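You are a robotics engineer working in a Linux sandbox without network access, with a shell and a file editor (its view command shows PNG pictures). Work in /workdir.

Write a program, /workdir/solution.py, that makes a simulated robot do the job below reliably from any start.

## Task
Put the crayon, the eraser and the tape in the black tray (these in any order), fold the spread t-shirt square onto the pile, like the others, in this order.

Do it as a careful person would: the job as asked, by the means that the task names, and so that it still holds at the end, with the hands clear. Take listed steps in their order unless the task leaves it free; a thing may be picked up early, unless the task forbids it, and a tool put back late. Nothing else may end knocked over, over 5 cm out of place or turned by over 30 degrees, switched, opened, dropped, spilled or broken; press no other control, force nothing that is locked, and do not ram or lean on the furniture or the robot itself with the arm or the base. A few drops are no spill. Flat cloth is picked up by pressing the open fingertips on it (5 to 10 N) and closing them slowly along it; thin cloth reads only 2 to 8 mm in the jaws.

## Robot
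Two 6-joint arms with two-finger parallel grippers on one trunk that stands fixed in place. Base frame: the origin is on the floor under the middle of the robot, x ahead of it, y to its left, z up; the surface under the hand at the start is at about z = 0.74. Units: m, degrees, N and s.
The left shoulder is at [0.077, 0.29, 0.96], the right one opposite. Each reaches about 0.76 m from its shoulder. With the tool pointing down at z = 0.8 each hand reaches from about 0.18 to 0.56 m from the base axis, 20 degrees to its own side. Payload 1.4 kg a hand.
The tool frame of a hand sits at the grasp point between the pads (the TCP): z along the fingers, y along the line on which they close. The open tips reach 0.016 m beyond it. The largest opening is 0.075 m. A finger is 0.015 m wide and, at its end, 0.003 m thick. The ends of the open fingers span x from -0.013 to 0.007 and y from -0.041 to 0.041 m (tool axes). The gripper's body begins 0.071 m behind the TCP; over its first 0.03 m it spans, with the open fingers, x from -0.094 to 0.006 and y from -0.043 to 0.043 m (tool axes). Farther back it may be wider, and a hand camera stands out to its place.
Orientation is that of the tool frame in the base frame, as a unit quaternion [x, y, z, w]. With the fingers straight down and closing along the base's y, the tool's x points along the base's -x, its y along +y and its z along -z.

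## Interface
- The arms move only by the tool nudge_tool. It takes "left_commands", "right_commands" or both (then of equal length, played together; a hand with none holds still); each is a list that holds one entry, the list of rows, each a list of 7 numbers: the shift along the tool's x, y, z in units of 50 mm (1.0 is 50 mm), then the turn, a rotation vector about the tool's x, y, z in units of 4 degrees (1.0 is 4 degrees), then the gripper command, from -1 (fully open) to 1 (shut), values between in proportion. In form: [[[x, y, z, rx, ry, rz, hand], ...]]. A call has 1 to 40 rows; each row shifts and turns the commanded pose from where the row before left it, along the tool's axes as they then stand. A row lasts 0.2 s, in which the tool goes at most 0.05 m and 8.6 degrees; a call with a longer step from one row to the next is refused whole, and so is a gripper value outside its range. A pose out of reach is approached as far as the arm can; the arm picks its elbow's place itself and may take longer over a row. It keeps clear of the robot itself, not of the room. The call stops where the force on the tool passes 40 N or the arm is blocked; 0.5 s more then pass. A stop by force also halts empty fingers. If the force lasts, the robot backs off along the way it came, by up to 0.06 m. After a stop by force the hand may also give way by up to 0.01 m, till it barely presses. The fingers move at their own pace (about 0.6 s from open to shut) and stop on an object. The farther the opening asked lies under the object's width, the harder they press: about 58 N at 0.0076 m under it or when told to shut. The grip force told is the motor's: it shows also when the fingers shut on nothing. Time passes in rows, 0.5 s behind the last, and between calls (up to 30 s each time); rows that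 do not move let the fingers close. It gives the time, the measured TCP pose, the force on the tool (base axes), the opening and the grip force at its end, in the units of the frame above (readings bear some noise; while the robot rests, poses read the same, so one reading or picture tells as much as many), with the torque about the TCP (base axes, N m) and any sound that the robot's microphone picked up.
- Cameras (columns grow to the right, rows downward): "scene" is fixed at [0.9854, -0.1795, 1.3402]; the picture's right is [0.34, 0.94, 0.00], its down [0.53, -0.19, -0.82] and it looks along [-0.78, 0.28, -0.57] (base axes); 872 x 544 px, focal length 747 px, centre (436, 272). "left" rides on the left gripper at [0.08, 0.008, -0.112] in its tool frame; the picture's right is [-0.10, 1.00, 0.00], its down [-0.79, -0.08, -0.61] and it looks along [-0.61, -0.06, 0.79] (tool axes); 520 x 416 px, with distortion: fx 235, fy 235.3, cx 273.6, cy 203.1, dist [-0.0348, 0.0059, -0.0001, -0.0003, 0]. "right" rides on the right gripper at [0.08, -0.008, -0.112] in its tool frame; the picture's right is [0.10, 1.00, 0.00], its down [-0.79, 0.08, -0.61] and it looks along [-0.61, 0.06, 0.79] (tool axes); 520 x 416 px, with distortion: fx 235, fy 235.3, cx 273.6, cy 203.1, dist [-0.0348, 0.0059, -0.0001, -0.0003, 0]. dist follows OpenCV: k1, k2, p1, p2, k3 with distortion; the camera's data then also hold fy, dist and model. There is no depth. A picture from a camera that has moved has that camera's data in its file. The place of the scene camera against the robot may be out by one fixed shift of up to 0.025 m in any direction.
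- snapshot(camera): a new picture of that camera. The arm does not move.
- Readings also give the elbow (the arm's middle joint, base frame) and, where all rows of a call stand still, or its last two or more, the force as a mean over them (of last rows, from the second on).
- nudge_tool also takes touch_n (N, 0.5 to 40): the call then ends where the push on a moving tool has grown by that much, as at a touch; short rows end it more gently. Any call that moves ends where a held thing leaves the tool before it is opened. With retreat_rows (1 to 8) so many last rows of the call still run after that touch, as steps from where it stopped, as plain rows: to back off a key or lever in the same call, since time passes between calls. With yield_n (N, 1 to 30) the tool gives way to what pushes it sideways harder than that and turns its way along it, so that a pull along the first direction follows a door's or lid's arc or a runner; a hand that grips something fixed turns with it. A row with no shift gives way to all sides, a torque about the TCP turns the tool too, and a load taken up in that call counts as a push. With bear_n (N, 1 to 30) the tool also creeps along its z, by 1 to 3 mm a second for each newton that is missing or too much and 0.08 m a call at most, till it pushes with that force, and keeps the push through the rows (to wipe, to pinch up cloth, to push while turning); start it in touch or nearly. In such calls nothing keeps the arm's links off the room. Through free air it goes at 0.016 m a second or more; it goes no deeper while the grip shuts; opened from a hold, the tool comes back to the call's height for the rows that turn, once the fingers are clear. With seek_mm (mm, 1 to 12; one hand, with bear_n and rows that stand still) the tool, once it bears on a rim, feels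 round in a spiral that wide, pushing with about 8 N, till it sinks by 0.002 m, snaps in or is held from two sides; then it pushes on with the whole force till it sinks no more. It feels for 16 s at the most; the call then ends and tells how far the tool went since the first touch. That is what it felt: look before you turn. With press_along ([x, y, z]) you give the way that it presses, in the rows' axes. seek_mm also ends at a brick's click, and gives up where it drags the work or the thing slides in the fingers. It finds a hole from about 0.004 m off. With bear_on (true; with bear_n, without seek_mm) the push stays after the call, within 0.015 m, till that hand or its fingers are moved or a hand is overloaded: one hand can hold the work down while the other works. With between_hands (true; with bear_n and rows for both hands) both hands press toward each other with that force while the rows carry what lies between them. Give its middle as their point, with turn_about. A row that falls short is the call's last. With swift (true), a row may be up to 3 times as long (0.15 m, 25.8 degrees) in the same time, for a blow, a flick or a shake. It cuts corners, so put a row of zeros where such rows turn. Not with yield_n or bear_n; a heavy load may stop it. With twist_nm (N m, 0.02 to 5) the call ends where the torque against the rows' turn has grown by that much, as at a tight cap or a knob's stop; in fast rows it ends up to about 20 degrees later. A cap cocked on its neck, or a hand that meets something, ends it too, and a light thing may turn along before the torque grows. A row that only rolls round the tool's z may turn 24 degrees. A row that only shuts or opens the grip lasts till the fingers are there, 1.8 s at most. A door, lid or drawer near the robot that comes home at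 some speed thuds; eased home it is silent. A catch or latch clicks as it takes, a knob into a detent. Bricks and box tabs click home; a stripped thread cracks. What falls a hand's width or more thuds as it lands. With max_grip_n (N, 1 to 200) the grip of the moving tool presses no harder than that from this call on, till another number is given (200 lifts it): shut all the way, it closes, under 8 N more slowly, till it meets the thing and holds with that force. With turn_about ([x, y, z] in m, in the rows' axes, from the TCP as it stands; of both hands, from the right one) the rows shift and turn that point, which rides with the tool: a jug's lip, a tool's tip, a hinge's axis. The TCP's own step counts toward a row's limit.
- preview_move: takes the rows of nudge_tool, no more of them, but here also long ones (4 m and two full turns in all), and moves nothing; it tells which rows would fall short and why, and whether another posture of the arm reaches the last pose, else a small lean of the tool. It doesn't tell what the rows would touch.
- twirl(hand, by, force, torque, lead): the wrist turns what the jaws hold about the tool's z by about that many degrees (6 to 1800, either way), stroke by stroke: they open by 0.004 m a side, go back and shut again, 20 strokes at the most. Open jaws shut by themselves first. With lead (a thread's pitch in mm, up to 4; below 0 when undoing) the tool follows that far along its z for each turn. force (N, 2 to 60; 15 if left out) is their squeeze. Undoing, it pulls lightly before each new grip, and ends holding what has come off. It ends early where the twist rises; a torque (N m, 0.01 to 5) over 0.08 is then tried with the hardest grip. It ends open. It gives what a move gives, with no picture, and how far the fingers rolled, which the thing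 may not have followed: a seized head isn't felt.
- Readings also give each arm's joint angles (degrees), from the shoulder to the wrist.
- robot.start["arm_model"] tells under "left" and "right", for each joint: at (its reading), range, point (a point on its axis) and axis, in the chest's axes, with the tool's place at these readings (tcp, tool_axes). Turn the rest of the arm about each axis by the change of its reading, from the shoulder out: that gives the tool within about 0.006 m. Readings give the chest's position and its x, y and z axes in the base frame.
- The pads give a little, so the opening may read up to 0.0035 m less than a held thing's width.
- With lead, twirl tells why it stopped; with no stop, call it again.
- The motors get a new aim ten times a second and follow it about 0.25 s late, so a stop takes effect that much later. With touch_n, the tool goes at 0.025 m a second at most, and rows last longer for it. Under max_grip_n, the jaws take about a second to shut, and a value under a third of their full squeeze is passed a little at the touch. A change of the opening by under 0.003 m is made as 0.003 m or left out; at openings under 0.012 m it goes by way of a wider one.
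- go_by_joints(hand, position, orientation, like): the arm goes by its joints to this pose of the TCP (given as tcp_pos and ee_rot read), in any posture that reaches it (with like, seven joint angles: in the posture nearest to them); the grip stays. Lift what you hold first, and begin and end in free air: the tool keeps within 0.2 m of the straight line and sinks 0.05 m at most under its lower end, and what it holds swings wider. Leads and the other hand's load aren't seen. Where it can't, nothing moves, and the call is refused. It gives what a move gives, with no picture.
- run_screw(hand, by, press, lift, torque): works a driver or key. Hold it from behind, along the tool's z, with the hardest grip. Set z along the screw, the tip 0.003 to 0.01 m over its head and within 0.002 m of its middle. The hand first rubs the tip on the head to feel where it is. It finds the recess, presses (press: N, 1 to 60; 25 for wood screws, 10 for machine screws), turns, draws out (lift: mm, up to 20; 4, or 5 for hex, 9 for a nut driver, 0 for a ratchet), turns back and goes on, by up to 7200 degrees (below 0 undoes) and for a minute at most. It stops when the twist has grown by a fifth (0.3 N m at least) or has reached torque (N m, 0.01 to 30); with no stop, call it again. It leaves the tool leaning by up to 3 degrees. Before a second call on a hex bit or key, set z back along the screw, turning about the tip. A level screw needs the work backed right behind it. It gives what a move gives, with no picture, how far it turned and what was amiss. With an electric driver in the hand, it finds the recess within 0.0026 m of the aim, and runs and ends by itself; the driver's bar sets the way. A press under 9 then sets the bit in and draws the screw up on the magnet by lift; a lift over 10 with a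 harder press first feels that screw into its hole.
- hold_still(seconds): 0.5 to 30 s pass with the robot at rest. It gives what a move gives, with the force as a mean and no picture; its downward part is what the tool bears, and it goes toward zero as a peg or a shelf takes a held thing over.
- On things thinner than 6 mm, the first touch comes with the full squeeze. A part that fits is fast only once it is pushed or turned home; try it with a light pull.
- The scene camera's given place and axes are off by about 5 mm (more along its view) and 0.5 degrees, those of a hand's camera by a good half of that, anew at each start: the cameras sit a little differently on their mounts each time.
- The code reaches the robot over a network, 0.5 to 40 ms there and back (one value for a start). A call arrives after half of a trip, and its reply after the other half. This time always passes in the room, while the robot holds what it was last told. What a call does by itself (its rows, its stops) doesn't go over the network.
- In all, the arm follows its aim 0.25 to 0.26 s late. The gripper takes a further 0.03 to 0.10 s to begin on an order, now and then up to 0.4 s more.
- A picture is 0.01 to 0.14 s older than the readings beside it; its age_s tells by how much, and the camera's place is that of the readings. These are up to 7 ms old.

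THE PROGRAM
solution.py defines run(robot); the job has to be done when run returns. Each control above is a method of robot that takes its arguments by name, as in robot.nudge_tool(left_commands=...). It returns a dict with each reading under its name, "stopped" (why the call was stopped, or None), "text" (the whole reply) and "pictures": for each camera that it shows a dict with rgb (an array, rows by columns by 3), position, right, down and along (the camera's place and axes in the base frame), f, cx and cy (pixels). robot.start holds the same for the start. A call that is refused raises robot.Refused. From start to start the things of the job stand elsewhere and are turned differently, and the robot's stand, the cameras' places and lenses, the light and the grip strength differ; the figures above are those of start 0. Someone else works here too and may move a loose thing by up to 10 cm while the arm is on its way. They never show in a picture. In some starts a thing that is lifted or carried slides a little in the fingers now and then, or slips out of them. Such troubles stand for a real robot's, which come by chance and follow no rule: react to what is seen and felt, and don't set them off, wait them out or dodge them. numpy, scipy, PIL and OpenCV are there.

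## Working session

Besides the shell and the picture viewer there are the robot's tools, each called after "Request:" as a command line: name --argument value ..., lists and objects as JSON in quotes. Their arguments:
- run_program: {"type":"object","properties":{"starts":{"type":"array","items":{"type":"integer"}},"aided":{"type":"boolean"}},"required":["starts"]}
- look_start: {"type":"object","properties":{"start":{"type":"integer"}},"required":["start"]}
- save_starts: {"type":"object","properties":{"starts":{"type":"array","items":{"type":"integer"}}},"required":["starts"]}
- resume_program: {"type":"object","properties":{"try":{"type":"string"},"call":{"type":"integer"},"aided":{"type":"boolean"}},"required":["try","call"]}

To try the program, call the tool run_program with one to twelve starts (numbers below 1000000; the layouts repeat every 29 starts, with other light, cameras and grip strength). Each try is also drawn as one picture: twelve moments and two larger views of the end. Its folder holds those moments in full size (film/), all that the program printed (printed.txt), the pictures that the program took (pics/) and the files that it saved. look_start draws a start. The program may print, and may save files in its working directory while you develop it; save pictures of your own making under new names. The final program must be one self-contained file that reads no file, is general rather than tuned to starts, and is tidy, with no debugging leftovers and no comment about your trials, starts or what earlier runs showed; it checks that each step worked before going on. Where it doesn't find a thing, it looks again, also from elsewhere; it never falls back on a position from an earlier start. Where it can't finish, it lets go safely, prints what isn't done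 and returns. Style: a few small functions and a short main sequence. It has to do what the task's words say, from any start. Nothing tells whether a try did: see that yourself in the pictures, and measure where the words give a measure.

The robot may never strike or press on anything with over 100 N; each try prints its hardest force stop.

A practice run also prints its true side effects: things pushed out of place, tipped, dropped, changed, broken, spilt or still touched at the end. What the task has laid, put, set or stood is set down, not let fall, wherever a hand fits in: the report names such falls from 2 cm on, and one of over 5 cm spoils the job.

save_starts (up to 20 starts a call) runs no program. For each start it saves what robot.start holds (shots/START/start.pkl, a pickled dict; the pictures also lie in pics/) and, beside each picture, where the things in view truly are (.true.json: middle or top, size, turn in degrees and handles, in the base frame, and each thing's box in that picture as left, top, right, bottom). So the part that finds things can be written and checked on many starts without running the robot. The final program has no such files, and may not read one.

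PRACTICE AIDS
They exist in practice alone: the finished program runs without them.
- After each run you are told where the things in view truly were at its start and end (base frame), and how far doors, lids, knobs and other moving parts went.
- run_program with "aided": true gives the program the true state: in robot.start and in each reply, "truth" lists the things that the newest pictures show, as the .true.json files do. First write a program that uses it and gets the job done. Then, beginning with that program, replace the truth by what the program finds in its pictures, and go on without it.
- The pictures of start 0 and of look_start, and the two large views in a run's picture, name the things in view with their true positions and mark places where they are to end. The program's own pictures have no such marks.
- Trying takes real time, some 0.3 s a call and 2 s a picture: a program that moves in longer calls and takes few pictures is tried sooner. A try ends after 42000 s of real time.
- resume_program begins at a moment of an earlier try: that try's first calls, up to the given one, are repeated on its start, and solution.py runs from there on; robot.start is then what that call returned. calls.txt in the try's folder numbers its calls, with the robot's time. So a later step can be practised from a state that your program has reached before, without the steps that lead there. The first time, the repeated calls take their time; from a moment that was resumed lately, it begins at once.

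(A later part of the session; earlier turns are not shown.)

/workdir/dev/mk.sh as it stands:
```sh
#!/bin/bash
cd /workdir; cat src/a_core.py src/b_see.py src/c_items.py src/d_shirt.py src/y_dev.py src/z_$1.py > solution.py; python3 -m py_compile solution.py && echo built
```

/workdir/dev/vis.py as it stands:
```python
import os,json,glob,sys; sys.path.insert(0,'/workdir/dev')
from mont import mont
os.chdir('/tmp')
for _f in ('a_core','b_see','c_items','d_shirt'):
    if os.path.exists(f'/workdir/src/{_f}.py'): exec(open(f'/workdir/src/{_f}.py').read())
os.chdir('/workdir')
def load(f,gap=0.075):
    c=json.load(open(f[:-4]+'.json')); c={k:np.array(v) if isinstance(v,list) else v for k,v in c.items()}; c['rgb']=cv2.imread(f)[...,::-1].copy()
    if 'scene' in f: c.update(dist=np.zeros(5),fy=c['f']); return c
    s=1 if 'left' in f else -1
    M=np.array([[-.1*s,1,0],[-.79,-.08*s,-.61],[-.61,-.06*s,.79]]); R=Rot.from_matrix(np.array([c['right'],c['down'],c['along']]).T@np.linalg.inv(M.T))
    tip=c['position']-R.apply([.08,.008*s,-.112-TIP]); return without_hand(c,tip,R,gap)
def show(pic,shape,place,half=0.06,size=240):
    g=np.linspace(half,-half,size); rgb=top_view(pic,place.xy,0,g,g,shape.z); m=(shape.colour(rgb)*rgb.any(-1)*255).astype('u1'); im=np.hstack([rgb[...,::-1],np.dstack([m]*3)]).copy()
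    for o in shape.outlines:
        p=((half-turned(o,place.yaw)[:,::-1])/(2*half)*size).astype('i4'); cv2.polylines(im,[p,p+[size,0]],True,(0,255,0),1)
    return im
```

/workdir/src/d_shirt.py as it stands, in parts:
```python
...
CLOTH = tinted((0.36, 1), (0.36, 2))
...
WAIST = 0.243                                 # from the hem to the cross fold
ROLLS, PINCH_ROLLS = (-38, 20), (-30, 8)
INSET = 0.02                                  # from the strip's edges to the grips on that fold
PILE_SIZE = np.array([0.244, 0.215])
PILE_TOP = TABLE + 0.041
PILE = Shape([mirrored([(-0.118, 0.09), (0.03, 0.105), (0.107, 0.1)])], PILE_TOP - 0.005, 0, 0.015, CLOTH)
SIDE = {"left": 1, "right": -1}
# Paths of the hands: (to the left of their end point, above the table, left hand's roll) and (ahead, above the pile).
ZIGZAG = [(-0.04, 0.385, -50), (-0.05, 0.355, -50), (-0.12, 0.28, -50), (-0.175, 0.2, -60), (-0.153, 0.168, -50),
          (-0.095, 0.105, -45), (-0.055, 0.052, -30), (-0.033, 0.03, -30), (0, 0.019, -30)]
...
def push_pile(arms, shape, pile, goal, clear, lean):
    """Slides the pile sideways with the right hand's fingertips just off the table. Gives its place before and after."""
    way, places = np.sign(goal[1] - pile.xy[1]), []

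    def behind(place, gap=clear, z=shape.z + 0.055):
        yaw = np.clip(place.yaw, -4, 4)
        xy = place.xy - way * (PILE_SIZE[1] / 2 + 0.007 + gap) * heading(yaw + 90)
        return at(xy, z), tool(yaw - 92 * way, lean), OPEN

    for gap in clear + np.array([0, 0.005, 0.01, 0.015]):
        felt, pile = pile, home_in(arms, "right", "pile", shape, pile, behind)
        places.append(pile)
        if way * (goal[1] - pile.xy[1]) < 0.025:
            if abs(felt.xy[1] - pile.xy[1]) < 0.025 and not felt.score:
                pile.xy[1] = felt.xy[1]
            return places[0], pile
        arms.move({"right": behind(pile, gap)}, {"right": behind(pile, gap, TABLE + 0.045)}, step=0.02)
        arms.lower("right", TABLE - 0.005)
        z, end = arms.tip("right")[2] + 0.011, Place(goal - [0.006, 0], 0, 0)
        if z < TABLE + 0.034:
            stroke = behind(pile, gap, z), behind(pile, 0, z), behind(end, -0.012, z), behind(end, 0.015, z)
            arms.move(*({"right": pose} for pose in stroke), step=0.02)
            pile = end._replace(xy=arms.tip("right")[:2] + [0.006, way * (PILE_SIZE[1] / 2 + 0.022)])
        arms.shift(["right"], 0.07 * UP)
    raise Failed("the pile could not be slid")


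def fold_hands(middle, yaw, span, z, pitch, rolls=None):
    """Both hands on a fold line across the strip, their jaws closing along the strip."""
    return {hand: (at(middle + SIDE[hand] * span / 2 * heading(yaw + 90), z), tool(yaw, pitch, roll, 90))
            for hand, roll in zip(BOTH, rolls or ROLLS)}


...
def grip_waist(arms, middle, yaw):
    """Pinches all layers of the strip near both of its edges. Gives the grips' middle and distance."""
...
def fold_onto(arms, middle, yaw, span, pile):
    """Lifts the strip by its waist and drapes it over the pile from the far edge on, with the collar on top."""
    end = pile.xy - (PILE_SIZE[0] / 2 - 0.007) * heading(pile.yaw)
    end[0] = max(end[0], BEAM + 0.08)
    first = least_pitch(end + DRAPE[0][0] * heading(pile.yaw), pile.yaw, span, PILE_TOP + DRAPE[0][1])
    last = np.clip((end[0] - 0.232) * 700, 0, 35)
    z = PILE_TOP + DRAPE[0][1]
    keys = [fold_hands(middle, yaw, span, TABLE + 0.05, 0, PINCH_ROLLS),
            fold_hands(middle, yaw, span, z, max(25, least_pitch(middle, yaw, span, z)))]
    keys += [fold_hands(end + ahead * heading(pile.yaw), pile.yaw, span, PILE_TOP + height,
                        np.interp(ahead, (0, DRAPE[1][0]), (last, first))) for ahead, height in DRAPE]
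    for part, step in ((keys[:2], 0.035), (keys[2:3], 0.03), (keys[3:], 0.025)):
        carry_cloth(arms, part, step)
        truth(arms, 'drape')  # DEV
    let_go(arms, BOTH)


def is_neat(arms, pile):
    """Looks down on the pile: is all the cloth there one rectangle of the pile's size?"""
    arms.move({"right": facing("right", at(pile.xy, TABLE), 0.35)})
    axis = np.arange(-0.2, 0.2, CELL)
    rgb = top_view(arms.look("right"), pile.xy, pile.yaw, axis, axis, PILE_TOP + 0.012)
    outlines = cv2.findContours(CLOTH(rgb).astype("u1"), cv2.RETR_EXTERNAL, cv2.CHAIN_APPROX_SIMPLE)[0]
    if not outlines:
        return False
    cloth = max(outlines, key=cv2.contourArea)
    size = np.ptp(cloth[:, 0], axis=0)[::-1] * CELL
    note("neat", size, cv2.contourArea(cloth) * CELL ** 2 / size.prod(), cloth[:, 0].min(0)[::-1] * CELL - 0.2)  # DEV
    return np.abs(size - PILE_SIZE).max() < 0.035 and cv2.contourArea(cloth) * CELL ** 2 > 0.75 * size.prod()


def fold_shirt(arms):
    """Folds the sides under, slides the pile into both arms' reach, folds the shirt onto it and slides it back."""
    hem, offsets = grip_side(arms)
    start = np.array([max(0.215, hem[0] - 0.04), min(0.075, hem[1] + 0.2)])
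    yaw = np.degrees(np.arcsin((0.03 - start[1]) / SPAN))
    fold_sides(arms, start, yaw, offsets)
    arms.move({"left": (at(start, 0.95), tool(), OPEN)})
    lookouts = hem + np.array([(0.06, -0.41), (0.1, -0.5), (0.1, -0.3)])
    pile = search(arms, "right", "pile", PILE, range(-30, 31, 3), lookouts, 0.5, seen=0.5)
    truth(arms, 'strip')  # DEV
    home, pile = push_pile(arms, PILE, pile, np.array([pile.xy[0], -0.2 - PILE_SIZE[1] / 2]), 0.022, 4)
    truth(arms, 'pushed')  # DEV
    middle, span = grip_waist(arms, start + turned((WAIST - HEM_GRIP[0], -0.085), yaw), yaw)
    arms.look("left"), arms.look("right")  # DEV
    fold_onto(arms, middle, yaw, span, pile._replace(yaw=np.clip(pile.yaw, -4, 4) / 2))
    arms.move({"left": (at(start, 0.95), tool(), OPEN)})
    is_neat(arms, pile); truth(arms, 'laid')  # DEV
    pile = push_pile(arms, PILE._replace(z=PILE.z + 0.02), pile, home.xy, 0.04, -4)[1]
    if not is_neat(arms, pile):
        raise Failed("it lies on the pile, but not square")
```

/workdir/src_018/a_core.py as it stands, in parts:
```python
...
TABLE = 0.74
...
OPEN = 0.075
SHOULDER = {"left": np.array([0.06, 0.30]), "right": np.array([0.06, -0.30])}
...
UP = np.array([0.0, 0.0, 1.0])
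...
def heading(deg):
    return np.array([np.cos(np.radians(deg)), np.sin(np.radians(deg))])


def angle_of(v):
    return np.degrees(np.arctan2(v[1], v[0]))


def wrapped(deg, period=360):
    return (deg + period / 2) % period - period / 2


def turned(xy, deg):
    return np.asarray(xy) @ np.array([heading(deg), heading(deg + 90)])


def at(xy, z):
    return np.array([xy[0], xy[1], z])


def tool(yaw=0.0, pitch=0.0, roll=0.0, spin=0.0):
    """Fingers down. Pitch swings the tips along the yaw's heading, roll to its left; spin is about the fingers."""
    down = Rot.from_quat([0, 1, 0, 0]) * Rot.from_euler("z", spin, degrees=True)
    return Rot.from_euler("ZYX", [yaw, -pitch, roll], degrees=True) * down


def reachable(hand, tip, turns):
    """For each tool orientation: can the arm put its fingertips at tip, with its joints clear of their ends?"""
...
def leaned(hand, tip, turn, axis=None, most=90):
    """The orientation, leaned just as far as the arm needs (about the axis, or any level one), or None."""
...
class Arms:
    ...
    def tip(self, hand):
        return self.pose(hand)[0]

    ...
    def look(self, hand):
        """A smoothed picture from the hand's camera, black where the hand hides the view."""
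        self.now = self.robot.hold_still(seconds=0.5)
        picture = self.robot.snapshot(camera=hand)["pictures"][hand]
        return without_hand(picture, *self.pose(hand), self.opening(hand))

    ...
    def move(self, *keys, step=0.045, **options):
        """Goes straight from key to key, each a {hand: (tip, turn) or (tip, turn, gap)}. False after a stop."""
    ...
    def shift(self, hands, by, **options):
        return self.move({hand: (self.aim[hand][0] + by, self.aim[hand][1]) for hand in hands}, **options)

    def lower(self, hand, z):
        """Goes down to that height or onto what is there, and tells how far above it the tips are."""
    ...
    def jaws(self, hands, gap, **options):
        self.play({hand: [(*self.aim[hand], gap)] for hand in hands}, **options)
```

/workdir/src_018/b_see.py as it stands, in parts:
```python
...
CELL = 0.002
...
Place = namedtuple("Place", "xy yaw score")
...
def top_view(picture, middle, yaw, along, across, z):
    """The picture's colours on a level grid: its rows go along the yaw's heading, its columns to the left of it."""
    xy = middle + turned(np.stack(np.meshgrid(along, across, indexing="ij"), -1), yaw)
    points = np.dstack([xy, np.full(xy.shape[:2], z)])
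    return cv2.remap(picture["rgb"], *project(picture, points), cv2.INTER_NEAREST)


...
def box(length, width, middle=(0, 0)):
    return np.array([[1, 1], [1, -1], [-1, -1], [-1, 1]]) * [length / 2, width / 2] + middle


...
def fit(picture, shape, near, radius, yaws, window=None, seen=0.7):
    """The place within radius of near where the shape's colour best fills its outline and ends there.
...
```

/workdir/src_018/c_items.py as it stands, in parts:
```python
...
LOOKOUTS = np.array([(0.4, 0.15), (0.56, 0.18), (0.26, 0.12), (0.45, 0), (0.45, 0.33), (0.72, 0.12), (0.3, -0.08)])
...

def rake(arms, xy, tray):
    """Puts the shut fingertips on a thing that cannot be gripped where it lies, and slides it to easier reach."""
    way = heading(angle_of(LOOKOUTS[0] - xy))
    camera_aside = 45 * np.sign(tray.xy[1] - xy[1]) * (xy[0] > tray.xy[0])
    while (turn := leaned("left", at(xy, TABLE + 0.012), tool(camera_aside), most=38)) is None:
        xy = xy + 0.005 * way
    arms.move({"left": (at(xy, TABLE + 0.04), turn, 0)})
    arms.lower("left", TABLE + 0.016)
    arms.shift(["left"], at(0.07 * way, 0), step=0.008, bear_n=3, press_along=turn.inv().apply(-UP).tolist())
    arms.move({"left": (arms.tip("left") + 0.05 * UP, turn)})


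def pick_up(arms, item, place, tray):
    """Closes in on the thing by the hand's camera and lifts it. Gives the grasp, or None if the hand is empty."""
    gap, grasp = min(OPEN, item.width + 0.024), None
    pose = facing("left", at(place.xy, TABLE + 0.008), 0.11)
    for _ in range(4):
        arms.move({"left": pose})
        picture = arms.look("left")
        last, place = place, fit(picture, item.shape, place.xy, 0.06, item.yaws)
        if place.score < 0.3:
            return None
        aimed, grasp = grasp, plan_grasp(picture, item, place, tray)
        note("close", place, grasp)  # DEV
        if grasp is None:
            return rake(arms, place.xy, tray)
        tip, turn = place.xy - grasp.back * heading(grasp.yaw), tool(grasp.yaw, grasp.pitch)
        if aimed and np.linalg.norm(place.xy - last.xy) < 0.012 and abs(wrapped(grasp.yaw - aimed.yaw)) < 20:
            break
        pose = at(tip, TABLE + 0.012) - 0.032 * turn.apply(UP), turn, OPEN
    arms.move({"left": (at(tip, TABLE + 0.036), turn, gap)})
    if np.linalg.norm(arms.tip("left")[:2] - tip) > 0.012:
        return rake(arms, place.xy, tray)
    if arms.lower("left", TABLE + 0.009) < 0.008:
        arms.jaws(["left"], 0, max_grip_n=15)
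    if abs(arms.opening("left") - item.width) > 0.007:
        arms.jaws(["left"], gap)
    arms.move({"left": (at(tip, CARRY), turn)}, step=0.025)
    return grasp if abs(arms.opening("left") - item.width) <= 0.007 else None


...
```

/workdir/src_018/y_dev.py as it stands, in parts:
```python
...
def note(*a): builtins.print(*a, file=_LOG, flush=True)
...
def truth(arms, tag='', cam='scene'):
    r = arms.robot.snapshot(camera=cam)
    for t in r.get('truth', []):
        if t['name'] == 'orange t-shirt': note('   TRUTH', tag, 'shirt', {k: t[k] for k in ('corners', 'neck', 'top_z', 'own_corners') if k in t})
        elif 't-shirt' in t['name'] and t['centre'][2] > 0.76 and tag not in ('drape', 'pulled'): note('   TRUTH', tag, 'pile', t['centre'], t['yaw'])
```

```bash
cd /workdir; cp -r src src_019; python3 - <<'E'
import re
p='src/c_items.py'; s=open(p).read()
old=s[s.index('def rake('):s.index('def pick_up(')]
new='''def draw_in(arms, item, xy, tray):
    """Takes a thing at the edge of the arm's reach by its near end and draws it closer, the camera off the tray."""
    outward = angle_of(xy - SHOULDER["left"])
    yaw = outward + 20 * np.sign(wrapped(angle_of(tray.xy - SHOULDER["left"]) - outward))
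    turn, gap = tool(yaw, 44), min(OPEN, item.width + 0.04)
    while not reachable("left", at(xy, TABLE + 0.016), turn)[0]:
        xy = xy - 0.004 * heading(outward)
    arms.move({"left": (at(xy, TABLE + 0.05), turn, gap)})
    arms.lower("left", TABLE + 0.005)
    arms.jaws(["left"], 0, max_grip_n=15)
    arms.move({"left": (at(xy - 0.1 * heading(yaw), arms.tip("left")[2] + 0.004), turn)}, step=0.015)
    arms.lower("left", TABLE + 0.009)
    arms.jaws(["left"], gap)
    arms.shift(["left"], 0.06 * UP)


def rake(arms, xy):
    """Puts the shut fingertips on a thing too close to the robot to be gripped, and slides it to easier reach."""
    way = heading(angle_of(LOOKOUTS[0] - xy))
    while (turn := leaned("left", at(xy, TABLE + 0.012), tool(), most=38)) is None:
        xy = xy + 0.005 * way
    arms.move({"left": (at(xy, TABLE + 0.04), turn, 0)})
    arms.lower("left", TABLE + 0.016)
    arms.shift(["left"], at(0.07 * way, 0), step=0.008, bear_n=3, press_along=turn.inv().apply(-UP).tolist())
    arms.move({"left": (arms.tip("left") + 0.05 * UP, turn)})


def bring_into_reach(arms, item, xy, tray):
    if np.linalg.norm(xy - SHOULDER["left"]) > 0.58:
        draw_in(arms, item, xy, tray)
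    else:
        rake(arms, xy)


'''
s=s.replace(old,new).replace('return rake(arms, place.xy, tray)','return bring_into_reach(arms, item, place.xy, tray)')
open(p,'w').write(s)

p='src/d_shirt.py'; s=open(p).read()
s=s.replace('''ROLLS, PINCH_ROLLS = (-38, 20), (-30, 8)
INSET = 0.02 ''','''ROLLS, PINCH_ROLLS = (-42, 22), (-36, 6)
INSET = 0.036''')
s=s.replace('(-0.175, 0.2, -60), (-0.153, 0.168, -50)','(-0.181, 0.207, -60), (-0.156, 0.171, -50)')
s=s.replace('''        z, end = arms.tip("right")[2] + 0.011, Place(goal - [0.006, 0], 0, 0)
        if z < TABLE + 0.034:
            stroke = behind(pile, gap, z), behind(pile, 0, z), behind(end, -0.012, z), behind(end, 0.015, z)
''','''        z, end = arms.tip("right")[2] + 0.009, Place(goal - [0.006, 0], 0, 0)
        if z < TABLE + 0.032:
            low = min(z, TABLE + 0.015)
            stroke = behind(pile, gap, z), behind(pile, 0, z), behind(end, -0.012, low), behind(end, 0.015, low)
''')
s=s.replace('tool(yaw - 92 * way, lean)','tool(yaw - 93 * way, lean)')
s=s.replace('''def fold_hands(''','''def measure_pile(arms, pile):
    """Corrects the pile's place along its length by a close look at its far edge."""
    pile = pile._replace(yaw=np.clip(pile.yaw, -4, 4))
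    near = pile.xy + turned((PILE_FAR, -0.02), pile.yaw)
    for _ in range(2):
        arms.move({"right": (at(near, PILE_TOP + 0.05), tool(-92), OPEN)}, {"right": (at(near, PILE_TOP + 0.03), tool(-92))})
        last = near
        edge = fit(arms.look("right"), PILE._replace(outlines=[box(0.2, 0.3, (-0.1, 0))]), near + (0, 0.02), 0.05, [pile.yaw], 0.06, 0.3)
        note("far edge", pile, edge)  # DEV
        near = near + ((edge.xy - near) @ heading(pile.yaw)) * heading(pile.yaw)
        if edge.score < 0.5:
            return pile
        if np.linalg.norm(near - last) < 0.015:
            break
    return pile._replace(xy=near - turned((PILE_FAR, -0.02), pile.yaw))


def fold_hands(''')
s=s.replace('PILE_TOP = TABLE + 0.041\n','PILE_TOP = TABLE + 0.041\nPILE_FAR = 0.107\n')
s=s.replace('''    middle, span = grip_waist(arms, start''','''    pile = measure_pile(arms, pile)
    middle, span = grip_waist(arms, start''')
s=s.replace('''    arms.look("left"), arms.look("right")  # DEV
''','')
s=s.replace('pile._replace(yaw=np.clip(pile.yaw, -4, 4) / 2))','pile)')
old=s[s.index('def is_neat('):s.index('def fold_shirt(')]
new='''def is_neat(arms, pile):
    """Looks down on the pile: is all the cloth there one rectangle of the pile's size?"""
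    arms.move({"right": (at(pile.xy - (0.06, 0), 0.97), tool(), 0)})
    axis = np.arange(-0.2, 0.2, CELL)
    rgb = top_view(arms.look("right"), pile.xy, 0, axis, axis, PILE_TOP + 0.012)
    outlines = cv2.findContours(CLOTH(rgb).astype("u1"), cv2.RETR_EXTERNAL, cv2.CHAIN_APPROX_SIMPLE)[0]
    if not outlines:
        return False
    cloth = cv2.convexHull(max(outlines, key=cv2.contourArea))
    size = np.sort(cv2.minAreaRect(cloth)[1])[::-1] * CELL
    note("neat", size, cv2.contourArea(cloth) * CELL ** 2 / size.prod())  # DEV
    return np.abs(size - PILE_SIZE).max() < 0.035 and cv2.contourArea(cloth) * CELL ** 2 > 0.8 * size.prod()


'''
s=s.replace(old,new)
open(p,'w').write(s)
E
cat dev/t10.py; dev/mk.sh all; ls runs/019_start33/pics | tail -12
```

```text
import sys; sys.path.insert(0,'/workdir/dev')
from mock import *
CLS={33:(.244,-.12),26:(.194,-.07),9:(.294,-.22),22:(.244,-.27),7:(.194,-.22)}
for n,(hx,cy) in CLS.items():
    g={}; exec(open('/workdir/solution.py').read(),g); m=Mock(n); P=g['Place']
    def search(arms,hand,name,shape,yaws,lookouts,least,**k):
        arms.move({hand:g['facing'](hand,g['at'](lookouts[0],.74),.22)}); arms.look(hand)
        return P(np.array([.667,cy]),0,1) if name=="collar" else P(np.array([hx+.025,cy+.1]) if name!="pile" else np.array([hx+.138,cy-.316]),0,1)
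    g['search']=search; g['fit']=lambda pic,sh,near,*a,**k:P(near,np.median(a[1]),1); g['without_hand']=lambda *a:None; g['is_neat']=lambda *a:True
    m.st['left_opening']=.075
    pin=g['pinch']; g['pinch']=lambda a,h,xy,t,gap,th:pin(a,h,xy,t,gap,.001)
    g['run'](m); print(n,m.calls)
built
075_right.json
075_right.png
076_scene.json
076_scene.png
079_right.json
079_right.png
089_right.json
089_right.png
093_right.json
093_right.png
095_scene.json
095_scene.png
```

```bash
cd /workdir; for s in 2 3 7 9 23 25 26 28 33; do echo -n "$s: "; grep -B3 "TRUTH drape" runs/019_start$s/log.txt | grep "^ t=" | tail -2 | sed -E 's/.* ([lr]) n=[0-9]+ tip=(\[[^]]*\]) err=(\[[^]]*\]).*/\1 \2 \3/' | tr '\n' ' '; echo; done; python3 dev/end.py 019 | cut -c1-140
```

```text
2: 
3: l [ 0.2618 -0.2297  0.8088] [ 2.9 -0.7  7.8] r [ 0.2628 -0.3932  0.8053] [ 1.1 -0.9  4.3] 
7: l [ 0.2323 -0.2347  0.8081] [ 8.8 -7.9  7.1] r [ 0.2296 -0.3971  0.8042] [3.1 0.  3.2] 
9: 
23: l [ 0.2337 -0.2403  0.8082] [ 9.9 -3.   7.2] r [ 0.228  -0.3827  0.8051] [ 1.7 -2.7  4.1] 
25: l [ 0.2587 -0.2505  0.8081] [ 9.8 -8.7  7.1] r [ 0.2508 -0.372   0.8063] [3.2 4.8 5.3] 
26: l [ 0.2399 -0.2576  0.8139] [ 16.7 -12.1  12.9] r [ 0.2308 -0.3857  0.8062] [ 4.  -5.1  5.2] 
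28: l [ 0.2702 -0.2668  0.8095] [ 5.7 -6.3  8.5] r [ 0.2677 -0.3508  0.8082] [2.4 6.8 7.2] 
33: l [ 0.2638 -0.2627  0.8096] [ 6.9 -7.   8.6] r [ 0.2599 -0.3739  0.8074] [ 1.1 -4.5  6.4] 
3 nearL,nearR,farL,farR [[-113, 86], [-131, -76], [103, 96], [86, -141]] neck [103, -42] own [[97, 44], [76, -114], [33, -22], [73, -30]] to
6 nearL,nearR,farL,farR [[-99, 122], [-116, -64], [113, 136], [84, -108]] neck [121, 40] own [[113, 106], [95, -92], [66, 35], [79, 21]] top
7 nearL,nearR,farL,farR [[-103, 98], [-120, -92], [107, 117], [85, -132]] neck [123, 15] own [[104, 28], [85, -103], [72, -39], [50, -27]] t
23 nearL,nearR,farL,farR [[-104, 84], [-111, -99], [110, 82], [97, -125]] neck [115, -23] own [[91, -2], [97, -60], [63, 7], [48, -56]] top 
25 nearL,nearR,farL,farR [[-149, 95], [-168, -85], [63, 112], [58, -113]] neck [71, -10] own [[44, 18], [23, -42], [-7, 28], [24, -41]] top 
26 nearL,nearR,farL,farR [[-84, 88], [-108, -98], [129, 91], [120, -117]] neck [124, -35] own [[131, 37], [87, -69], [72, -4], [95, -35]] to
28 nearL,nearR,farL,farR [[-136, 99], [-155, -73], [73, 117], [80, -81]] neck [76, 2] own [[54, 18], [62, -29], [14, 34], [46, -15]] top 0.8
32 nearL,nearR,farL,farR [[-106, -14], [-35, -178], [79, 95], [165, -119]] neck [128, -5] own [[107, 69], [146, -64], [93, -38], [104, -43]]
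33 nearL,nearR,farL,farR [[-138, 88], [-128, -111], [76, 110], [87, -86]] neck [88, 14] own [[83, 30], [55, -54], [45, -20], [30, -53]] top 
```

```bash
cd /workdir; python3 - <<'E'
p='src/d_shirt.py'; s=open(p).read()
s=s.replace('''        truth(arms, 'drape')  # DEV
    let_go''','''        truth(arms, 'drape')  # DEV
    arms.move({hand: (at(tip, arms.tip(hand)[2]), turn) for hand, (tip, turn) in keys[-1].items()})
    truth(arms, 'drape')  # DEV
    let_go''')
open(p,'w').write(s)
E
dev/mk.sh shirt; python3 dev/t10.py 2>&1 | tail -30; dev/mk.sh all
```

```text
built
33 42
26 43
9 42
22 42
7 43
built
```

Request:
run_program --starts '[18,22,6,32,2,9,26,28,25,33,7,3]' --aided true

```text
start 18: the program ran to its end; ended at 306 s after 264 calls; force stops 0; side effects: none; picture: runs/020_start18/film.png
truly, at the start (base frame, m): crayon middle [0.716, 0.148, 0.748], turned -14.0 degrees; black tray top [0.516, 0.253, 0.744], turned -113.0 degrees; eraser middle [0.419, 0.084, 0.748], turned -135.0 degrees; tape middle [0.527, 0.08, 0.749], turned -84.0 degrees; orange t-shirt middle [0.554, -0.17, 0.742], its own corners (two of the hem, then the upper outer ends) [[0.294, 0.012, 0.742], [0.294, -0.352, 0.743], [0.681, -0.445, 0.743], [0.681, 0.104, 0.743]], the middle of its top edge [0.778, -0.17, 0.742], 100% lying open; tray middle [0.516, 0.253, 0.754], turned -113.0 degrees
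truly, at the end (base frame, m): crayon middle [0.539, 0.23, 0.752], turned -20.0 degrees; black tray top [0.516, 0.253, 0.744], turned -113.0 degrees; eraser middle [0.562, 0.263, 0.752], turned 158.0 degrees; tape middle [0.49, 0.278, 0.753], turned -73.0 degrees; orange t-shirt middle [0.419, -0.496, 0.794], its own corners (two of the hem, then the upper outer ends) [[0.554, -0.436, 0.783], [0.531, -0.552, 0.786], [0.46, -0.479, 0.786], [0.503, -0.523, 0.798]], the middle of its top edge [0.528, -0.516, 0.791], 28% lying open; folded orange t-shirt middle [0.416, -0.487, 0.771], turned -92.0 degrees; folded orange t-shirt middle [0.413, -0.49, 0.75], turned -92.0 degrees; tray middle [0.516, 0.253, 0.754], turned -113.0 degrees

start 22: the program ran to its end; ended at 213 s after 170 calls; force stops 0; side effects: none; picture: runs/020_start22/film.png
truly, at the start (base frame, m): crayon middle [0.344, 0.019, 0.748], turned 147.0 degrees; black tray top [0.385, 0.151, 0.744], turned -99.0 degrees; eraser middle [0.454, 0.028, 0.748], turned -112.0 degrees; tape middle [0.486, -0.043, 0.749], turned -93.0 degrees; orange t-shirt middle [0.504, -0.27, 0.742], its own corners (two of the hem, then the upper outer ends) [[0.244, -0.088, 0.742], [0.244, -0.452, 0.743], [0.631, -0.545, 0.743], [0.631, 0.004, 0.743]], the middle of its top edge [0.728, -0.27, 0.742], 100% lying open; tray middle [0.385, 0.151, 0.754], turned -99.0 degrees; folded orange t-shirt middle [0.382, -0.586, 0.771], turned -89.0 degrees
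truly, at the end (base frame, m): crayon middle [0.413, 0.123, 0.752], turned 172.0 degrees; black tray top [0.386, 0.147, 0.744], turned -98.0 degrees; eraser middle [0.426, 0.158, 0.752], turned -7.0 degrees; tape middle [0.346, 0.161, 0.753], turned -53.0 degrees; orange t-shirt middle [0.399, -0.586, 0.797], its own corners (two of the hem, then the upper outer ends) [[0.503, -0.552, 0.787], [0.479, -0.619, 0.792], [0.46, -0.559, 0.795], [0.479, -0.609, 0.801]], the middle of its top edge [0.517, -0.602, 0.783], 28% lying open; folded orange t-shirt middle [0.414, -0.577, 0.771], turned -86.0 degrees; tray middle [0.386, 0.147, 0.754], turned -98.0 degrees; folded orange t-shirt middle [0.418, -0.574, 0.75], turned -87.0 degrees

start 6: the program ran to its end; ended at 232 s after 190 calls; force stops 0; side effects: none; picture: runs/020_start6/film.png
truly, at the start (base frame, m): crayon middle [0.307, 0.223, 0.748], turned -25.0 degrees; black tray top [0.545, 0.253, 0.744], turned -60.0 degrees; eraser middle [0.306, 0.106, 0.748], turned -91.0 degrees; tape middle [0.43, 0.089, 0.749], turned -108.0 degrees; orange t-shirt middle [0.454, -0.17, 0.742], its own corners (two of the hem, then the upper outer ends) [[0.194, 0.012, 0.742], [0.194, -0.352, 0.743], [0.581, -0.444, 0.743], [0.581, 0.104, 0.743]], the middle of its top edge [0.678, -0.17, 0.742], 100% lying open; tray middle [0.545, 0.253, 0.754], turned -60.0 degrees; folded orange t-shirt middle [0.333, -0.486, 0.771], turned -89.0 degrees; folded orange t-shirt middle [0.33, -0.482, 0.75], turned -91.0 degrees
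truly, at the end (base frame, m): crayon middle [0.586, 0.242, 0.752], turned 32.0 degrees; black tray top [0.547, 0.251, 0.744], turned -60.0 degrees; eraser middle [0.569, 0.283, 0.752], turned 32.0 degrees; tape middle [0.521, 0.235, 0.753], turned -51.0 degrees; orange t-shirt middle [0.328, -0.482, 0.796], its own corners (two of the hem, then the upper outer ends) [[0.453, -0.43, 0.784], [0.42, -0.569, 0.807], [0.388, -0.486, 0.799], [0.404, -0.504, 0.8]], the middle of its top edge [0.436, -0.48, 0.789], 28% lying open; folded orange t-shirt middle [0.333, -0.482, 0.771], turned -92.0 degrees; folded orange t-shirt middle [0.332, -0.483, 0.75], turned -91.0 degrees; tray middle [0.547, 0.251, 0.754], turned -60.0 degrees

start 32: the program ran to its end; ended at 238 s after 199 calls; force stops 0; side effects: none; picture: runs/020_start32/film.png
truly, at the start (base frame, m): crayon middle [0.444, 0.253, 0.748], turned -62.0 degrees; black tray top [0.601, 0.337, 0.744], turned -87.0 degrees; eraser middle [0.284, 0.27, 0.748], turned -165.0 degrees; tape middle [0.521, 0.226, 0.749], turned -116.0 degrees; orange t-shirt middle [0.504, -0.07, 0.742], its own corners (two of the hem, then the upper outer ends) [[0.244, 0.112, 0.742], [0.244, -0.252, 0.743], [0.631, -0.345, 0.743], [0.631, 0.204, 0.743]], the middle of its top edge [0.728, -0.07, 0.742], 100% lying open; tray middle [0.601, 0.337, 0.754], turned -87.0 degrees; folded orange t-shirt middle [0.382, -0.386, 0.771], turned -89.0 degrees; folded orange t-shirt middle [0.379, -0.383, 0.75], turned -91.0 degrees
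truly, at the end (base frame, m): crayon middle [0.639, 0.319, 0.752], turned 6.0 degrees; black tray top [0.604, 0.338, 0.744], turned -86.0 degrees; eraser middle [0.638, 0.353, 0.752], turned -176.0 degrees; tape middle [0.57, 0.338, 0.753], turned -99.0 degrees; orange t-shirt middle [0.378, -0.401, 0.797], its own corners (two of the hem, then the upper outer ends) [[0.497, -0.322, 0.785], [0.481, -0.472, 0.794], [0.426, -0.392, 0.793], [0.45, -0.441, 0.813]], the middle of its top edge [0.492, -0.41, 0.783], 28% lying open; folded orange t-shirt middle [0.377, -0.4, 0.771], turned -89.0 degrees; folded orange t-shirt middle [0.374, -0.401, 0.75], turned -90.0 degrees; tray middle [0.604, 0.338, 0.754], turned -86.0 degrees

start 2: the program ran to its end; ended at 221 s after 176 calls; force stops 0; side effects: none; picture: runs/020_start2/film.png
truly, at the start (base frame, m): crayon middle [0.397, 0.247, 0.748], turned -67.0 degrees; black tray top [0.622, 0.237, 0.744], turned -59.0 degrees; eraser middle [0.427, 0.073, 0.748], turned -82.0 degrees; tape middle [0.501, 0.099, 0.749], turned -68.0 degrees; orange t-shirt middle [0.504, -0.17, 0.742], its own corners (two of the hem, then the upper outer ends) [[0.244, 0.012, 0.742], [0.244, -0.352, 0.743], [0.631, -0.445, 0.743], [0.631, 0.104, 0.743]], the middle of its top edge [0.728, -0.17, 0.742], 100% lying open; tray middle [0.622, 0.237, 0.754], turned -59.0 degrees; folded orange t-shirt middle [0.382, -0.486, 0.771], turned -89.0 degrees; folded orange t-shirt middle [0.379, -0.483, 0.75], turned -91.0 degrees
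truly, at the end (base frame, m): crayon middle [0.661, 0.232, 0.752], turned 31.0 degrees; black tray top [0.626, 0.237, 0.744], turned -59.0 degrees; eraser middle [0.65, 0.277, 0.752], turned 33.0 degrees; tape middle [0.589, 0.224, 0.753], turned -7.0 degrees; orange t-shirt middle [0.388, -0.495, 0.797], its own corners (two of the hem, then the upper outer ends) [[0.479, -0.446, 0.785], [0.484, -0.559, 0.798], [0.438, -0.474, 0.787], [0.457, -0.528, 0.802]], the middle of its top edge [0.505, -0.505, 0.783], 28% lying open; folded orange t-shirt middle [0.397, -0.486, 0.771], turned -87.0 degrees; folded orange t-shirt middle [0.397, -0.486, 0.75], turned -88.0 degrees; tray middle [0.626, 0.237, 0.754], turned -59.0 degrees

start 9: the program ran to its end; ended at 215 s after 176 calls; force stops 0; side effects: none; picture: runs/020_start9/film.png
truly, at the start (base frame, m): crayon middle [0.402, 0.01, 0.748], turned -95.0 degrees; black tray top [0.565, 0.18, 0.744], turned -104.0 degrees; eraser middle [0.344, 0.108, 0.748], turned -92.0 degrees; tape middle [0.472, 0.018, 0.749], turned -65.0 degrees; orange t-shirt middle [0.554, -0.22, 0.742], its own corners (two of the hem, then the upper outer ends) [[0.294, -0.038, 0.742], [0.294, -0.402, 0.743], [0.681, -0.495, 0.743], [0.681, 0.054, 0.743]], the middle of its top edge [0.778, -0.22, 0.742], 100% lying open; tray middle [0.565, 0.18, 0.754], turned -104.0 degrees
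truly, at the end (base frame, m): crayon middle [0.592, 0.16, 0.752], turned -13.0 degrees; black tray top [0.566, 0.18, 0.744], turned -104.0 degrees; eraser middle [0.607, 0.199, 0.752], turned -11.0 degrees; tape middle [0.535, 0.197, 0.753], turned -42.0 degrees; orange t-shirt middle [0.407, -0.533, 0.795], its own corners (two of the hem, then the upper outer ends) [[0.528, -0.473, 0.789], [0.499, -0.592, 0.788], [0.453, -0.545, 0.787], [0.473, -0.546, 0.792]], the middle of its top edge [0.523, -0.53, 0.786], 29% lying open; folded orange t-shirt middle [0.422, -0.533, 0.771], turned -91.0 degrees; folded orange t-shirt middle [0.421, -0.534, 0.75], turned -93.0 degrees; tray middle [0.566, 0.18, 0.754], turned -104.0 degrees

start 26: the program ran to its end; ended at 220 s after 176 calls; force stops 0; side effects: none; picture: runs/020_start26/film.png
truly, at the start (base frame, m): crayon middle [0.276, 0.189, 0.748], turned -170.0 degrees; black tray top [0.524, 0.296, 0.744], turned -79.0 degrees; eraser middle [0.374, 0.216, 0.748], turned -118.0 degrees; tape middle [0.435, 0.174, 0.749], turned -85.0 degrees; orange t-shirt middle [0.454, -0.07, 0.742], its own corners (two of the hem, then the upper outer ends) [[0.194, 0.112, 0.742], [0.194, -0.252, 0.743], [0.581, -0.345, 0.743], [0.581, 0.204, 0.743]], the middle of its top edge [0.678, -0.07, 0.742], 100% lying open; tray middle [0.524, 0.296, 0.754], turned -79.0 degrees; folded orange t-shirt middle [0.332, -0.386, 0.771], turned -89.0 degrees; folded orange t-shirt middle [0.329, -0.383, 0.75], turned -91.0 degrees
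truly, at the end (base frame, m): crayon middle [0.559, 0.285, 0.752], turned -166.0 degrees; black tray top [0.525, 0.296, 0.744], turned -79.0 degrees; eraser middle [0.557, 0.328, 0.752], turned -166.0 degrees; tape middle [0.489, 0.278, 0.753], turned -68.0 degrees; orange t-shirt middle [0.327, -0.399, 0.796], its own corners (two of the hem, then the upper outer ends) [[0.453, -0.333, 0.783], [0.43, -0.457, 0.787], [0.365, -0.392, 0.796], [0.4, -0.423, 0.801]], the middle of its top edge [0.431, -0.408, 0.783], 28% lying open; folded orange t-shirt middle [0.321, -0.393, 0.771], turned -89.0 degrees; folded orange t-shirt middle [0.319, -0.394, 0.75], turned -90.0 degrees; tray middle [0.525, 0.296, 0.754], turned -79.0 degrees

start 28: the program ran to its end; ended at 214 s after 174 calls; force stops 0; side effects: none; picture: runs/020_start28/film.png
truly, at the start (base frame, m): crayon middle [0.349, 0.055, 0.748], turned -115.0 degrees; black tray top [0.608, 0.173, 0.744], turned -91.0 degrees; eraser middle [0.465, 0.046, 0.748], turned -84.0 degrees; tape middle [0.533, 0.052, 0.749], turned -93.0 degrees; orange t-shirt middle [0.504, -0.22, 0.742], its own corners (two of the hem, then the upper outer ends) [[0.244, -0.038, 0.742], [0.244, -0.402, 0.743], [0.631, -0.495, 0.743], [0.631, 0.054, 0.743]], the middle of its top edge [0.728, -0.22, 0.742], 100% lying open; tray middle [0.608, 0.173, 0.754], turned -91.0 degrees
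truly, at the end (base frame, m): crayon middle [0.633, 0.146, 0.752], turned 0.0 degrees; black tray top [0.609, 0.173, 0.744], turned -91.0 degrees; eraser middle [0.645, 0.189, 0.752], turned 2.0 degrees; tape middle [0.568, 0.174, 0.753], turned -61.0 degrees; orange t-shirt middle [0.378, -0.518, 0.796], its own corners (two of the hem, then the upper outer ends) [[0.485, -0.459, 0.789], [0.48, -0.573, 0.789], [0.418, -0.529, 0.794], [0.452, -0.524, 0.802]], the middle of its top edge [0.494, -0.518, 0.783], 28% lying open; folded orange t-shirt middle [0.404, -0.519, 0.771], turned -90.0 degrees; folded orange t-shirt middle [0.402, -0.52, 0.75], turned -91.0 degrees; tray middle [0.609, 0.173, 0.754], turned -91.0 degrees

start 25: the program ran to its end; ended at 227 s after 181 calls; force stops 0; side effects: none; picture: runs/020_start25/film.png
truly, at the start (base frame, m): crayon middle [0.266, 0.076, 0.748], turned -107.0 degrees; black tray top [0.563, 0.236, 0.744], turned -126.0 degrees; eraser middle [0.378, 0.114, 0.748], turned -147.0 degrees; tape middle [0.484, 0.086, 0.749], turned -121.0 degrees; orange t-shirt middle [0.504, -0.17, 0.742], its own corners (two of the hem, then the upper outer ends) [[0.244, 0.012, 0.742], [0.244, -0.352, 0.743], [0.631, -0.445, 0.743], [0.631, 0.104, 0.743]], the middle of its top edge [0.728, -0.17, 0.742], 100% lying open; tray middle [0.563, 0.236, 0.754], turned -126.0 degrees; folded orange t-shirt middle [0.382, -0.486, 0.771], turned -89.0 degrees; folded orange t-shirt middle [0.379, -0.483, 0.75], turned -91.0 degrees
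truly, at the end (base frame, m): crayon middle [0.573, 0.203, 0.752], turned -35.0 degrees; black tray top [0.564, 0.236, 0.744], turned -126.0 degrees; eraser middle [0.61, 0.229, 0.752], turned 147.0 degrees; tape middle [0.543, 0.262, 0.753], turned -126.0 degrees; orange t-shirt middle [0.375, -0.466, 0.796], its own corners (two of the hem, then the upper outer ends) [[0.484, -0.397, 0.783], [0.48, -0.499, 0.787], [0.401, -0.458, 0.79], [0.451, -0.496, 0.793]], the middle of its top edge [0.495, -0.466, 0.783], 27% lying open; folded orange t-shirt middle [0.405, -0.466, 0.771], turned -87.0 degrees; folded orange t-shirt middle [0.402, -0.468, 0.75], turned -93.0 degrees; tray middle [0.564, 0.236, 0.754], turned -126.0 degrees

start 33: the program ran to its end; ended at 216 s after 175 calls; force stops 0; side effects: none; picture: runs/020_start33/film.png
truly, at the start (base frame, m): crayon middle [0.344, 0.127, 0.748], turned -107.0 degrees; black tray top [0.508, 0.267, 0.744], turned -81.0 degrees; eraser middle [0.313, 0.224, 0.748], turned 27.0 degrees; tape middle [0.453, 0.153, 0.749], turned -86.0 degrees; orange t-shirt middle [0.504, -0.12, 0.742], its own corners (two of the hem, then the upper outer ends) [[0.244, 0.062, 0.742], [0.244, -0.302, 0.743], [0.631, -0.395, 0.743], [0.631, 0.154, 0.743]], the middle of its top edge [0.728, -0.12, 0.742], 100% lying open; tray middle [0.508, 0.267, 0.754], turned -81.0 degrees; folded orange t-shirt middle [0.382, -0.436, 0.771], turned -89.0 degrees; folded orange t-shirt middle [0.379, -0.433, 0.75], turned -91.0 degrees
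truly, at the end (base frame, m): crayon middle [0.537, 0.244, 0.752], turned 12.0 degrees; black tray top [0.508, 0.267, 0.744], turned -81.0 degrees; eraser middle [0.542, 0.29, 0.752], turned 12.0 degrees; tape middle [0.471, 0.264, 0.753], turned -63.0 degrees; orange t-shirt middle [0.366, -0.439, 0.796], its own corners (two of the hem, then the upper outer ends) [[0.469, -0.347, 0.797], [0.469, -0.494, 0.795], [0.414, -0.434, 0.788], [0.445, -0.47, 0.806]], the middle of its top edge [0.481, -0.462, 0.785], 29% lying open; folded orange t-shirt middle [0.375, -0.437, 0.771], turned -90.0 degrees; folded orange t-shirt middle [0.374, -0.439, 0.75], turned -94.0 degrees; tray middle [0.508, 0.267, 0.754], turned -81.0 degrees

start 7: the program ran to its end; ended at 230 s after 186 calls; force stops 1, the hardest at 43 N; side effects: none; picture: runs/020_start7/film.png
truly, at the start (base frame, m): crayon middle [0.289, 0.051, 0.748], turned -62.0 degrees; black tray top [0.44, 0.189, 0.744], turned -76.0 degrees; eraser middle [0.3, 0.157, 0.748], turned -176.0 degrees; tape middle [0.41, 0.003, 0.749], turned -97.0 degrees; orange t-shirt middle [0.454, -0.22, 0.742], its own corners (two of the hem, then the upper outer ends) [[0.194, -0.038, 0.742], [0.194, -0.402, 0.743], [0.581, -0.495, 0.743], [0.581, 0.054, 0.743]], the middle of its top edge [0.678, -0.22, 0.742], 100% lying open; tray middle [0.44, 0.189, 0.754], turned -76.0 degrees; folded orange t-shirt middle [0.332, -0.536, 0.771], turned -89.0 degrees; folded orange t-shirt middle [0.329, -0.533, 0.75], turned -91.0 degrees
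truly, at the end (base frame, m): crayon middle [0.472, 0.169, 0.752], turned 13.0 degrees; black tray top [0.44, 0.189, 0.744], turned -76.0 degrees; eraser middle [0.473, 0.209, 0.752], turned -167.0 degrees; tape middle [0.404, 0.189, 0.753], turned -28.0 degrees; orange t-shirt middle [0.324, -0.56, 0.795], its own corners (two of the hem, then the upper outer ends) [[0.411, -0.479, 0.784], [0.433, -0.602, 0.788], [0.374, -0.546, 0.803], [0.408, -0.561, 0.801]], the middle of its top edge [0.444, -0.585, 0.783], 29% lying open; folded orange t-shirt middle [0.326, -0.553, 0.771], turned -88.0 degrees; folded orange t-shirt middle [0.32, -0.55, 0.75], turned -90.0 degrees; tray middle [0.44, 0.189, 0.754], turned -76.0 degrees

start 3: the program ran to its end; ended at 248 s after 204 calls; force stops 0; side effects: none; picture: runs/020_start3/film.png
truly, at the start (base frame, m): crayon middle [0.444, 0.253, 0.748], turned -62.0 degrees; black tray top [0.601, 0.337, 0.744], turned -87.0 degrees; eraser middle [0.284, 0.27, 0.748], turned -165.0 degrees; tape middle [0.521, 0.226, 0.749], turned -116.0 degrees; orange t-shirt middle [0.504, -0.07, 0.742], its own corners (two of the hem, then the upper outer ends) [[0.244, 0.112, 0.742], [0.244, -0.252, 0.743], [0.631, -0.345, 0.743], [0.631, 0.204, 0.743]], the middle of its top edge [0.728, -0.07, 0.742], 100% lying open; folded orange t-shirt middle [0.382, -0.386, 0.771], turned -89.0 degrees; folded orange t-shirt middle [0.379, -0.383, 0.75], turned -91.0 degrees; tray middle [0.601, 0.337, 0.754], turned -87.0 degrees
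truly, at the end (base frame, m): crayon middle [0.633, 0.32, 0.752], turned 6.0 degrees; black tray top [0.604, 0.338, 0.744], turned -87.0 degrees; eraser middle [0.642, 0.36, 0.752], turned 6.0 degrees; tape middle [0.568, 0.34, 0.753], turned -95.0 degrees; orange t-shirt middle [0.381, -0.409, 0.791], its own corners (two of the hem, then the upper outer ends) [[0.481, -0.305, 0.783], [0.46, -0.499, 0.756], [0.472, -0.452, 0.791], [0.46, -0.412, 0.787]], the middle of its top edge [0.502, -0.417, 0.783], 31% lying open; folded orange t-shirt middle [0.413, -0.391, 0.771], turned -88.0 degrees; folded orange t-shirt middle [0.393, -0.394, 0.75], turned -90.0 degrees; tray middle [0.604, 0.338, 0.754], turned -87.0 degrees
```

```bash
cd /workdir; python3 dev/end.py 020 | cut -c1-200; python3 dev/pile.py 020; grep -h "" runs/020_*/printed.txt | head; for d in runs/020_*; do echo $d $(grep -h "^neat" $d/log.txt | cut -c1-30 | tr '\n' ' '); done
```

```text
2 nearL,nearR,farL,farR [[-119, 85], [-118, -95], [108, 84], [98, -117]] neck [106, -24] own [[83, 36], [84, -78], [42, 10], [58, -44]] top 0.823
3 nearL,nearR,farL,farR [[-141, 78], [-133, -103], [70, 114], [68, -136]] neck [89, -26] own [[70, 85], [46, -109], [59, -61], [47, -20]] top 0.82
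6 nearL,nearR,farL,farR [[-117, 96], [-121, -78], [119, 78], [74, -118]] neck [104, 5] own [[118, 56], [89, -83], [55, -2], [71, -19]] top 0.818
7 nearL,nearR,farL,farR [[-111, 90], [-111, -98], [109, 95], [105, -122]] neck [116, -34] own [[86, 72], [105, -50], [47, 6], [81, -10]] top 0.824
9 nearL,nearR,farL,farR [[-126, 96], [-119, -111], [92, 105], [93, -110]] neck [101, 5] own [[104, 63], [78, -57], [31, -10], [51, -12]] top 0.821
18 nearL,nearR,farL,farR [[-96, 89], [-110, -97], [107, 106], [91, -124]] neck [113, -25] own [[137, 56], [117, -61], [44, 10], [88, -32]] top 0.818
22 nearL,nearR,farL,farR [[-105, 98], [-129, -93], [102, 101], [85, -127]] neck [102, -31] own [[92, 20], [63, -46], [48, 16], [64, -36]] top 0.821
25 nearL,nearR,farL,farR [[-137, 91], [-132, -98], [81, 118], [83, -98]] neck [89, -4] own [[83, 64], [72, -37], [-4, 9], [44, -31]] top 0.821
26 nearL,nearR,farL,farR [[-98, 96], [-109, -90], [109, 110], [92, -131]] neck [109, -17] own [[133, 58], [108, -66], [44, 0], [78, -32]] top 0.818
28 nearL,nearR,farL,farR [[-129, 91], [-127, -105], [84, 111], [90, -99]] neck [91, 3] own [[82, 61], [77, -53], [15, -9], [49, -4]] top 0.823
32 nearL,nearR,farL,farR [[-106, 88], [-115, -84], [109, 103], [101, -117]] neck [114, -12] own [[120, 76], [103, -74], [49, 7], [71, -42]] top 0.824
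33 nearL,nearR,farL,farR [[-106, 100], [-129, -85], [106, 102], [64, -127]] neck [106, -25] own [[98, 88], [93, -57], [39, 4], [69, -33]] top 0.825
2 est err home (  4,-10,-4) pushed (  8, -7,-4) laid (-19, -3,-4) end (-19, -7,-6) | moved out (-11,183, 4) back ( 26,-183,-2) | tip-pile [[2.0, -135.0], [-17.0, 121.0]] near-hand -12 neck-hand 214
3 est err home ( -2,-12,-2) pushed (  1, -8, 0) laid (-14,  8, 9) end (-18,  1, 6) | moved out (  2, 84, 0) back ( -1,-93, 3) | tip-pile [[-3.0, -138.0], [-38.0, 125.0]] near-hand -2 neck-hand 224
6 est err home (  1,  2, 2) pushed ( -8,  5, 2) laid (  1,  3, 1) end (  0,  4, 0) | moved out (  0,175,-2) back (  0,-171,-1) | tip-pile [[-10.0, -127.0], [-4.0, 128.0]] near-hand -13 neck-hand 210
7 est err home (  0,-22, 0) pushed (  9,-13, 1) laid (  2, 10,-1) end (  8, -2,-2) | moved out ( -2,234,-1) back ( -4,-251, 2) | tip-pile [[5.0, -138.0], [4.0, 176.0]] near-hand -10 neck-hand 217
9 est err home (-18, -2, 2) pushed (-15,  1, 3) laid ( -0, 10, 5) end ( -5,  6, 2) | moved out ( 18,223,-1) back (-28,-220,-1) | tip-pile [[-33.0, -125.0], [-15.0, 128.0]] near-hand -11 neck-hand 212
18 est err home ( -6, -8, 1) pushed ( -5, -3, 2) laid ( 18, -2, 1) end ( 20, -8, 3) | moved out ( -2,186,-2) back (-14,-187,-1) | tip-pile [[-7.0, -136.0], [4.0, 124.0]] near-hand 5 neck-hand 221
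22 est err home (  0,  2,-2) pushed ( -3,  1,-3) laid (-14,-13,-3) end (-20, -9,-5) | moved out (  6,275, 3) back ( 26,-266, 0) | tip-pile [[-27.0, -129.0], [-38.0, 119.0]] near-hand -5 neck-hand 216
25 est err home (-24, 16, 2) pushed (-32,  4, 1) laid (-17, -6, 4) end (-22,-10, 4) | moved out ( 23,162,-12) back (  0,-142,14) | tip-pile [[-56.0, -111.0], [-50.0, 125.0]] near-hand -18 neck-hand 201
26 est err home ( -2, -8, 0) pushed (  1, -7,-1) laid ( 14,  2, 1) end ( 17, -1, 2) | moved out ( -5, 84, 1) back ( -6,-91,-1) | tip-pile [[-1.0, -136.0], [5.0, 131.0]] near-hand -4 neck-hand 210
28 est err home ( -2, 14, 1) pushed ( -8, 13, 2) laid (-21, -3, 4) end (-24,  2, 1) | moved out (  7,220,-2) back ( 15,-203, 1) | tip-pile [[-28.0, -120.0], [-30.0, 127.0]] near-hand -18 neck-hand 201
32 est err home (  2,-16, 0) pushed (  6,-14, 0) laid (  7, 12, 1) end (  7,  8, 0) | moved out ( -1, 87, 0) back ( -4,-101, 0) | tip-pile [[2.0, -139.0], [1.0, 127.0]] near-hand -8 neck-hand 217
33 est err home (-16, -2, 5) pushed (-20, -0, 3) laid (  8, 10, 0) end (  8,  6, 0) | moved out ( 10,126,-2) back (-12,-125,-5) | tip-pile [[-26.0, -130.0], [-14.0, 132.0]] near-hand -11 neck-hand 214
runs/020_start18 neat [0.245 0.2359] 0.8826481 neat [0.2473 0.238 ] 0.8813085
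runs/020_start2 neat [0.234 0.229] 0.902904376 neat [0.2308 0.2296] 0.8811773
runs/020_start22 neat [0.2378 0.218 ] 0.9015877 neat [0.2293 0.2164] 0.9168216
runs/020_start25 neat [0.2289 0.2279] 0.8890039 neat [0.2199 0.2173] 0.9400907
runs/020_start26 neat [0.242 0.24 ] 0.887603305 neat [0.2428 0.2382] 0.8820227
runs/020_start28 neat [0.2293 0.2213] 0.9516387 neat [0.226 0.222] 0.939448297
runs/020_start3 neat [0.2579 0.2348] 0.8724022 neat [0.2524 0.2371] 0.8833023
runs/020_start32 neat [0.2523 0.2365] 0.8783170 neat [0.2493 0.2343] 0.8649494
runs/020_start33 neat [0.2348 0.2276] 0.9281250 neat [0.232 0.226] 0.931148916
runs/020_start6 neat [0.23 0.23] 0.89852551984 neat [0.234 0.23 ] 0.881716833
runs/020_start7 neat [0.2398 0.2303] 0.9175201 neat [0.2474 0.2312] 0.8820204
runs/020_start9 neat [0.2404 0.2343] 0.9264247 neat [0.234 0.234] 0.941303236
```

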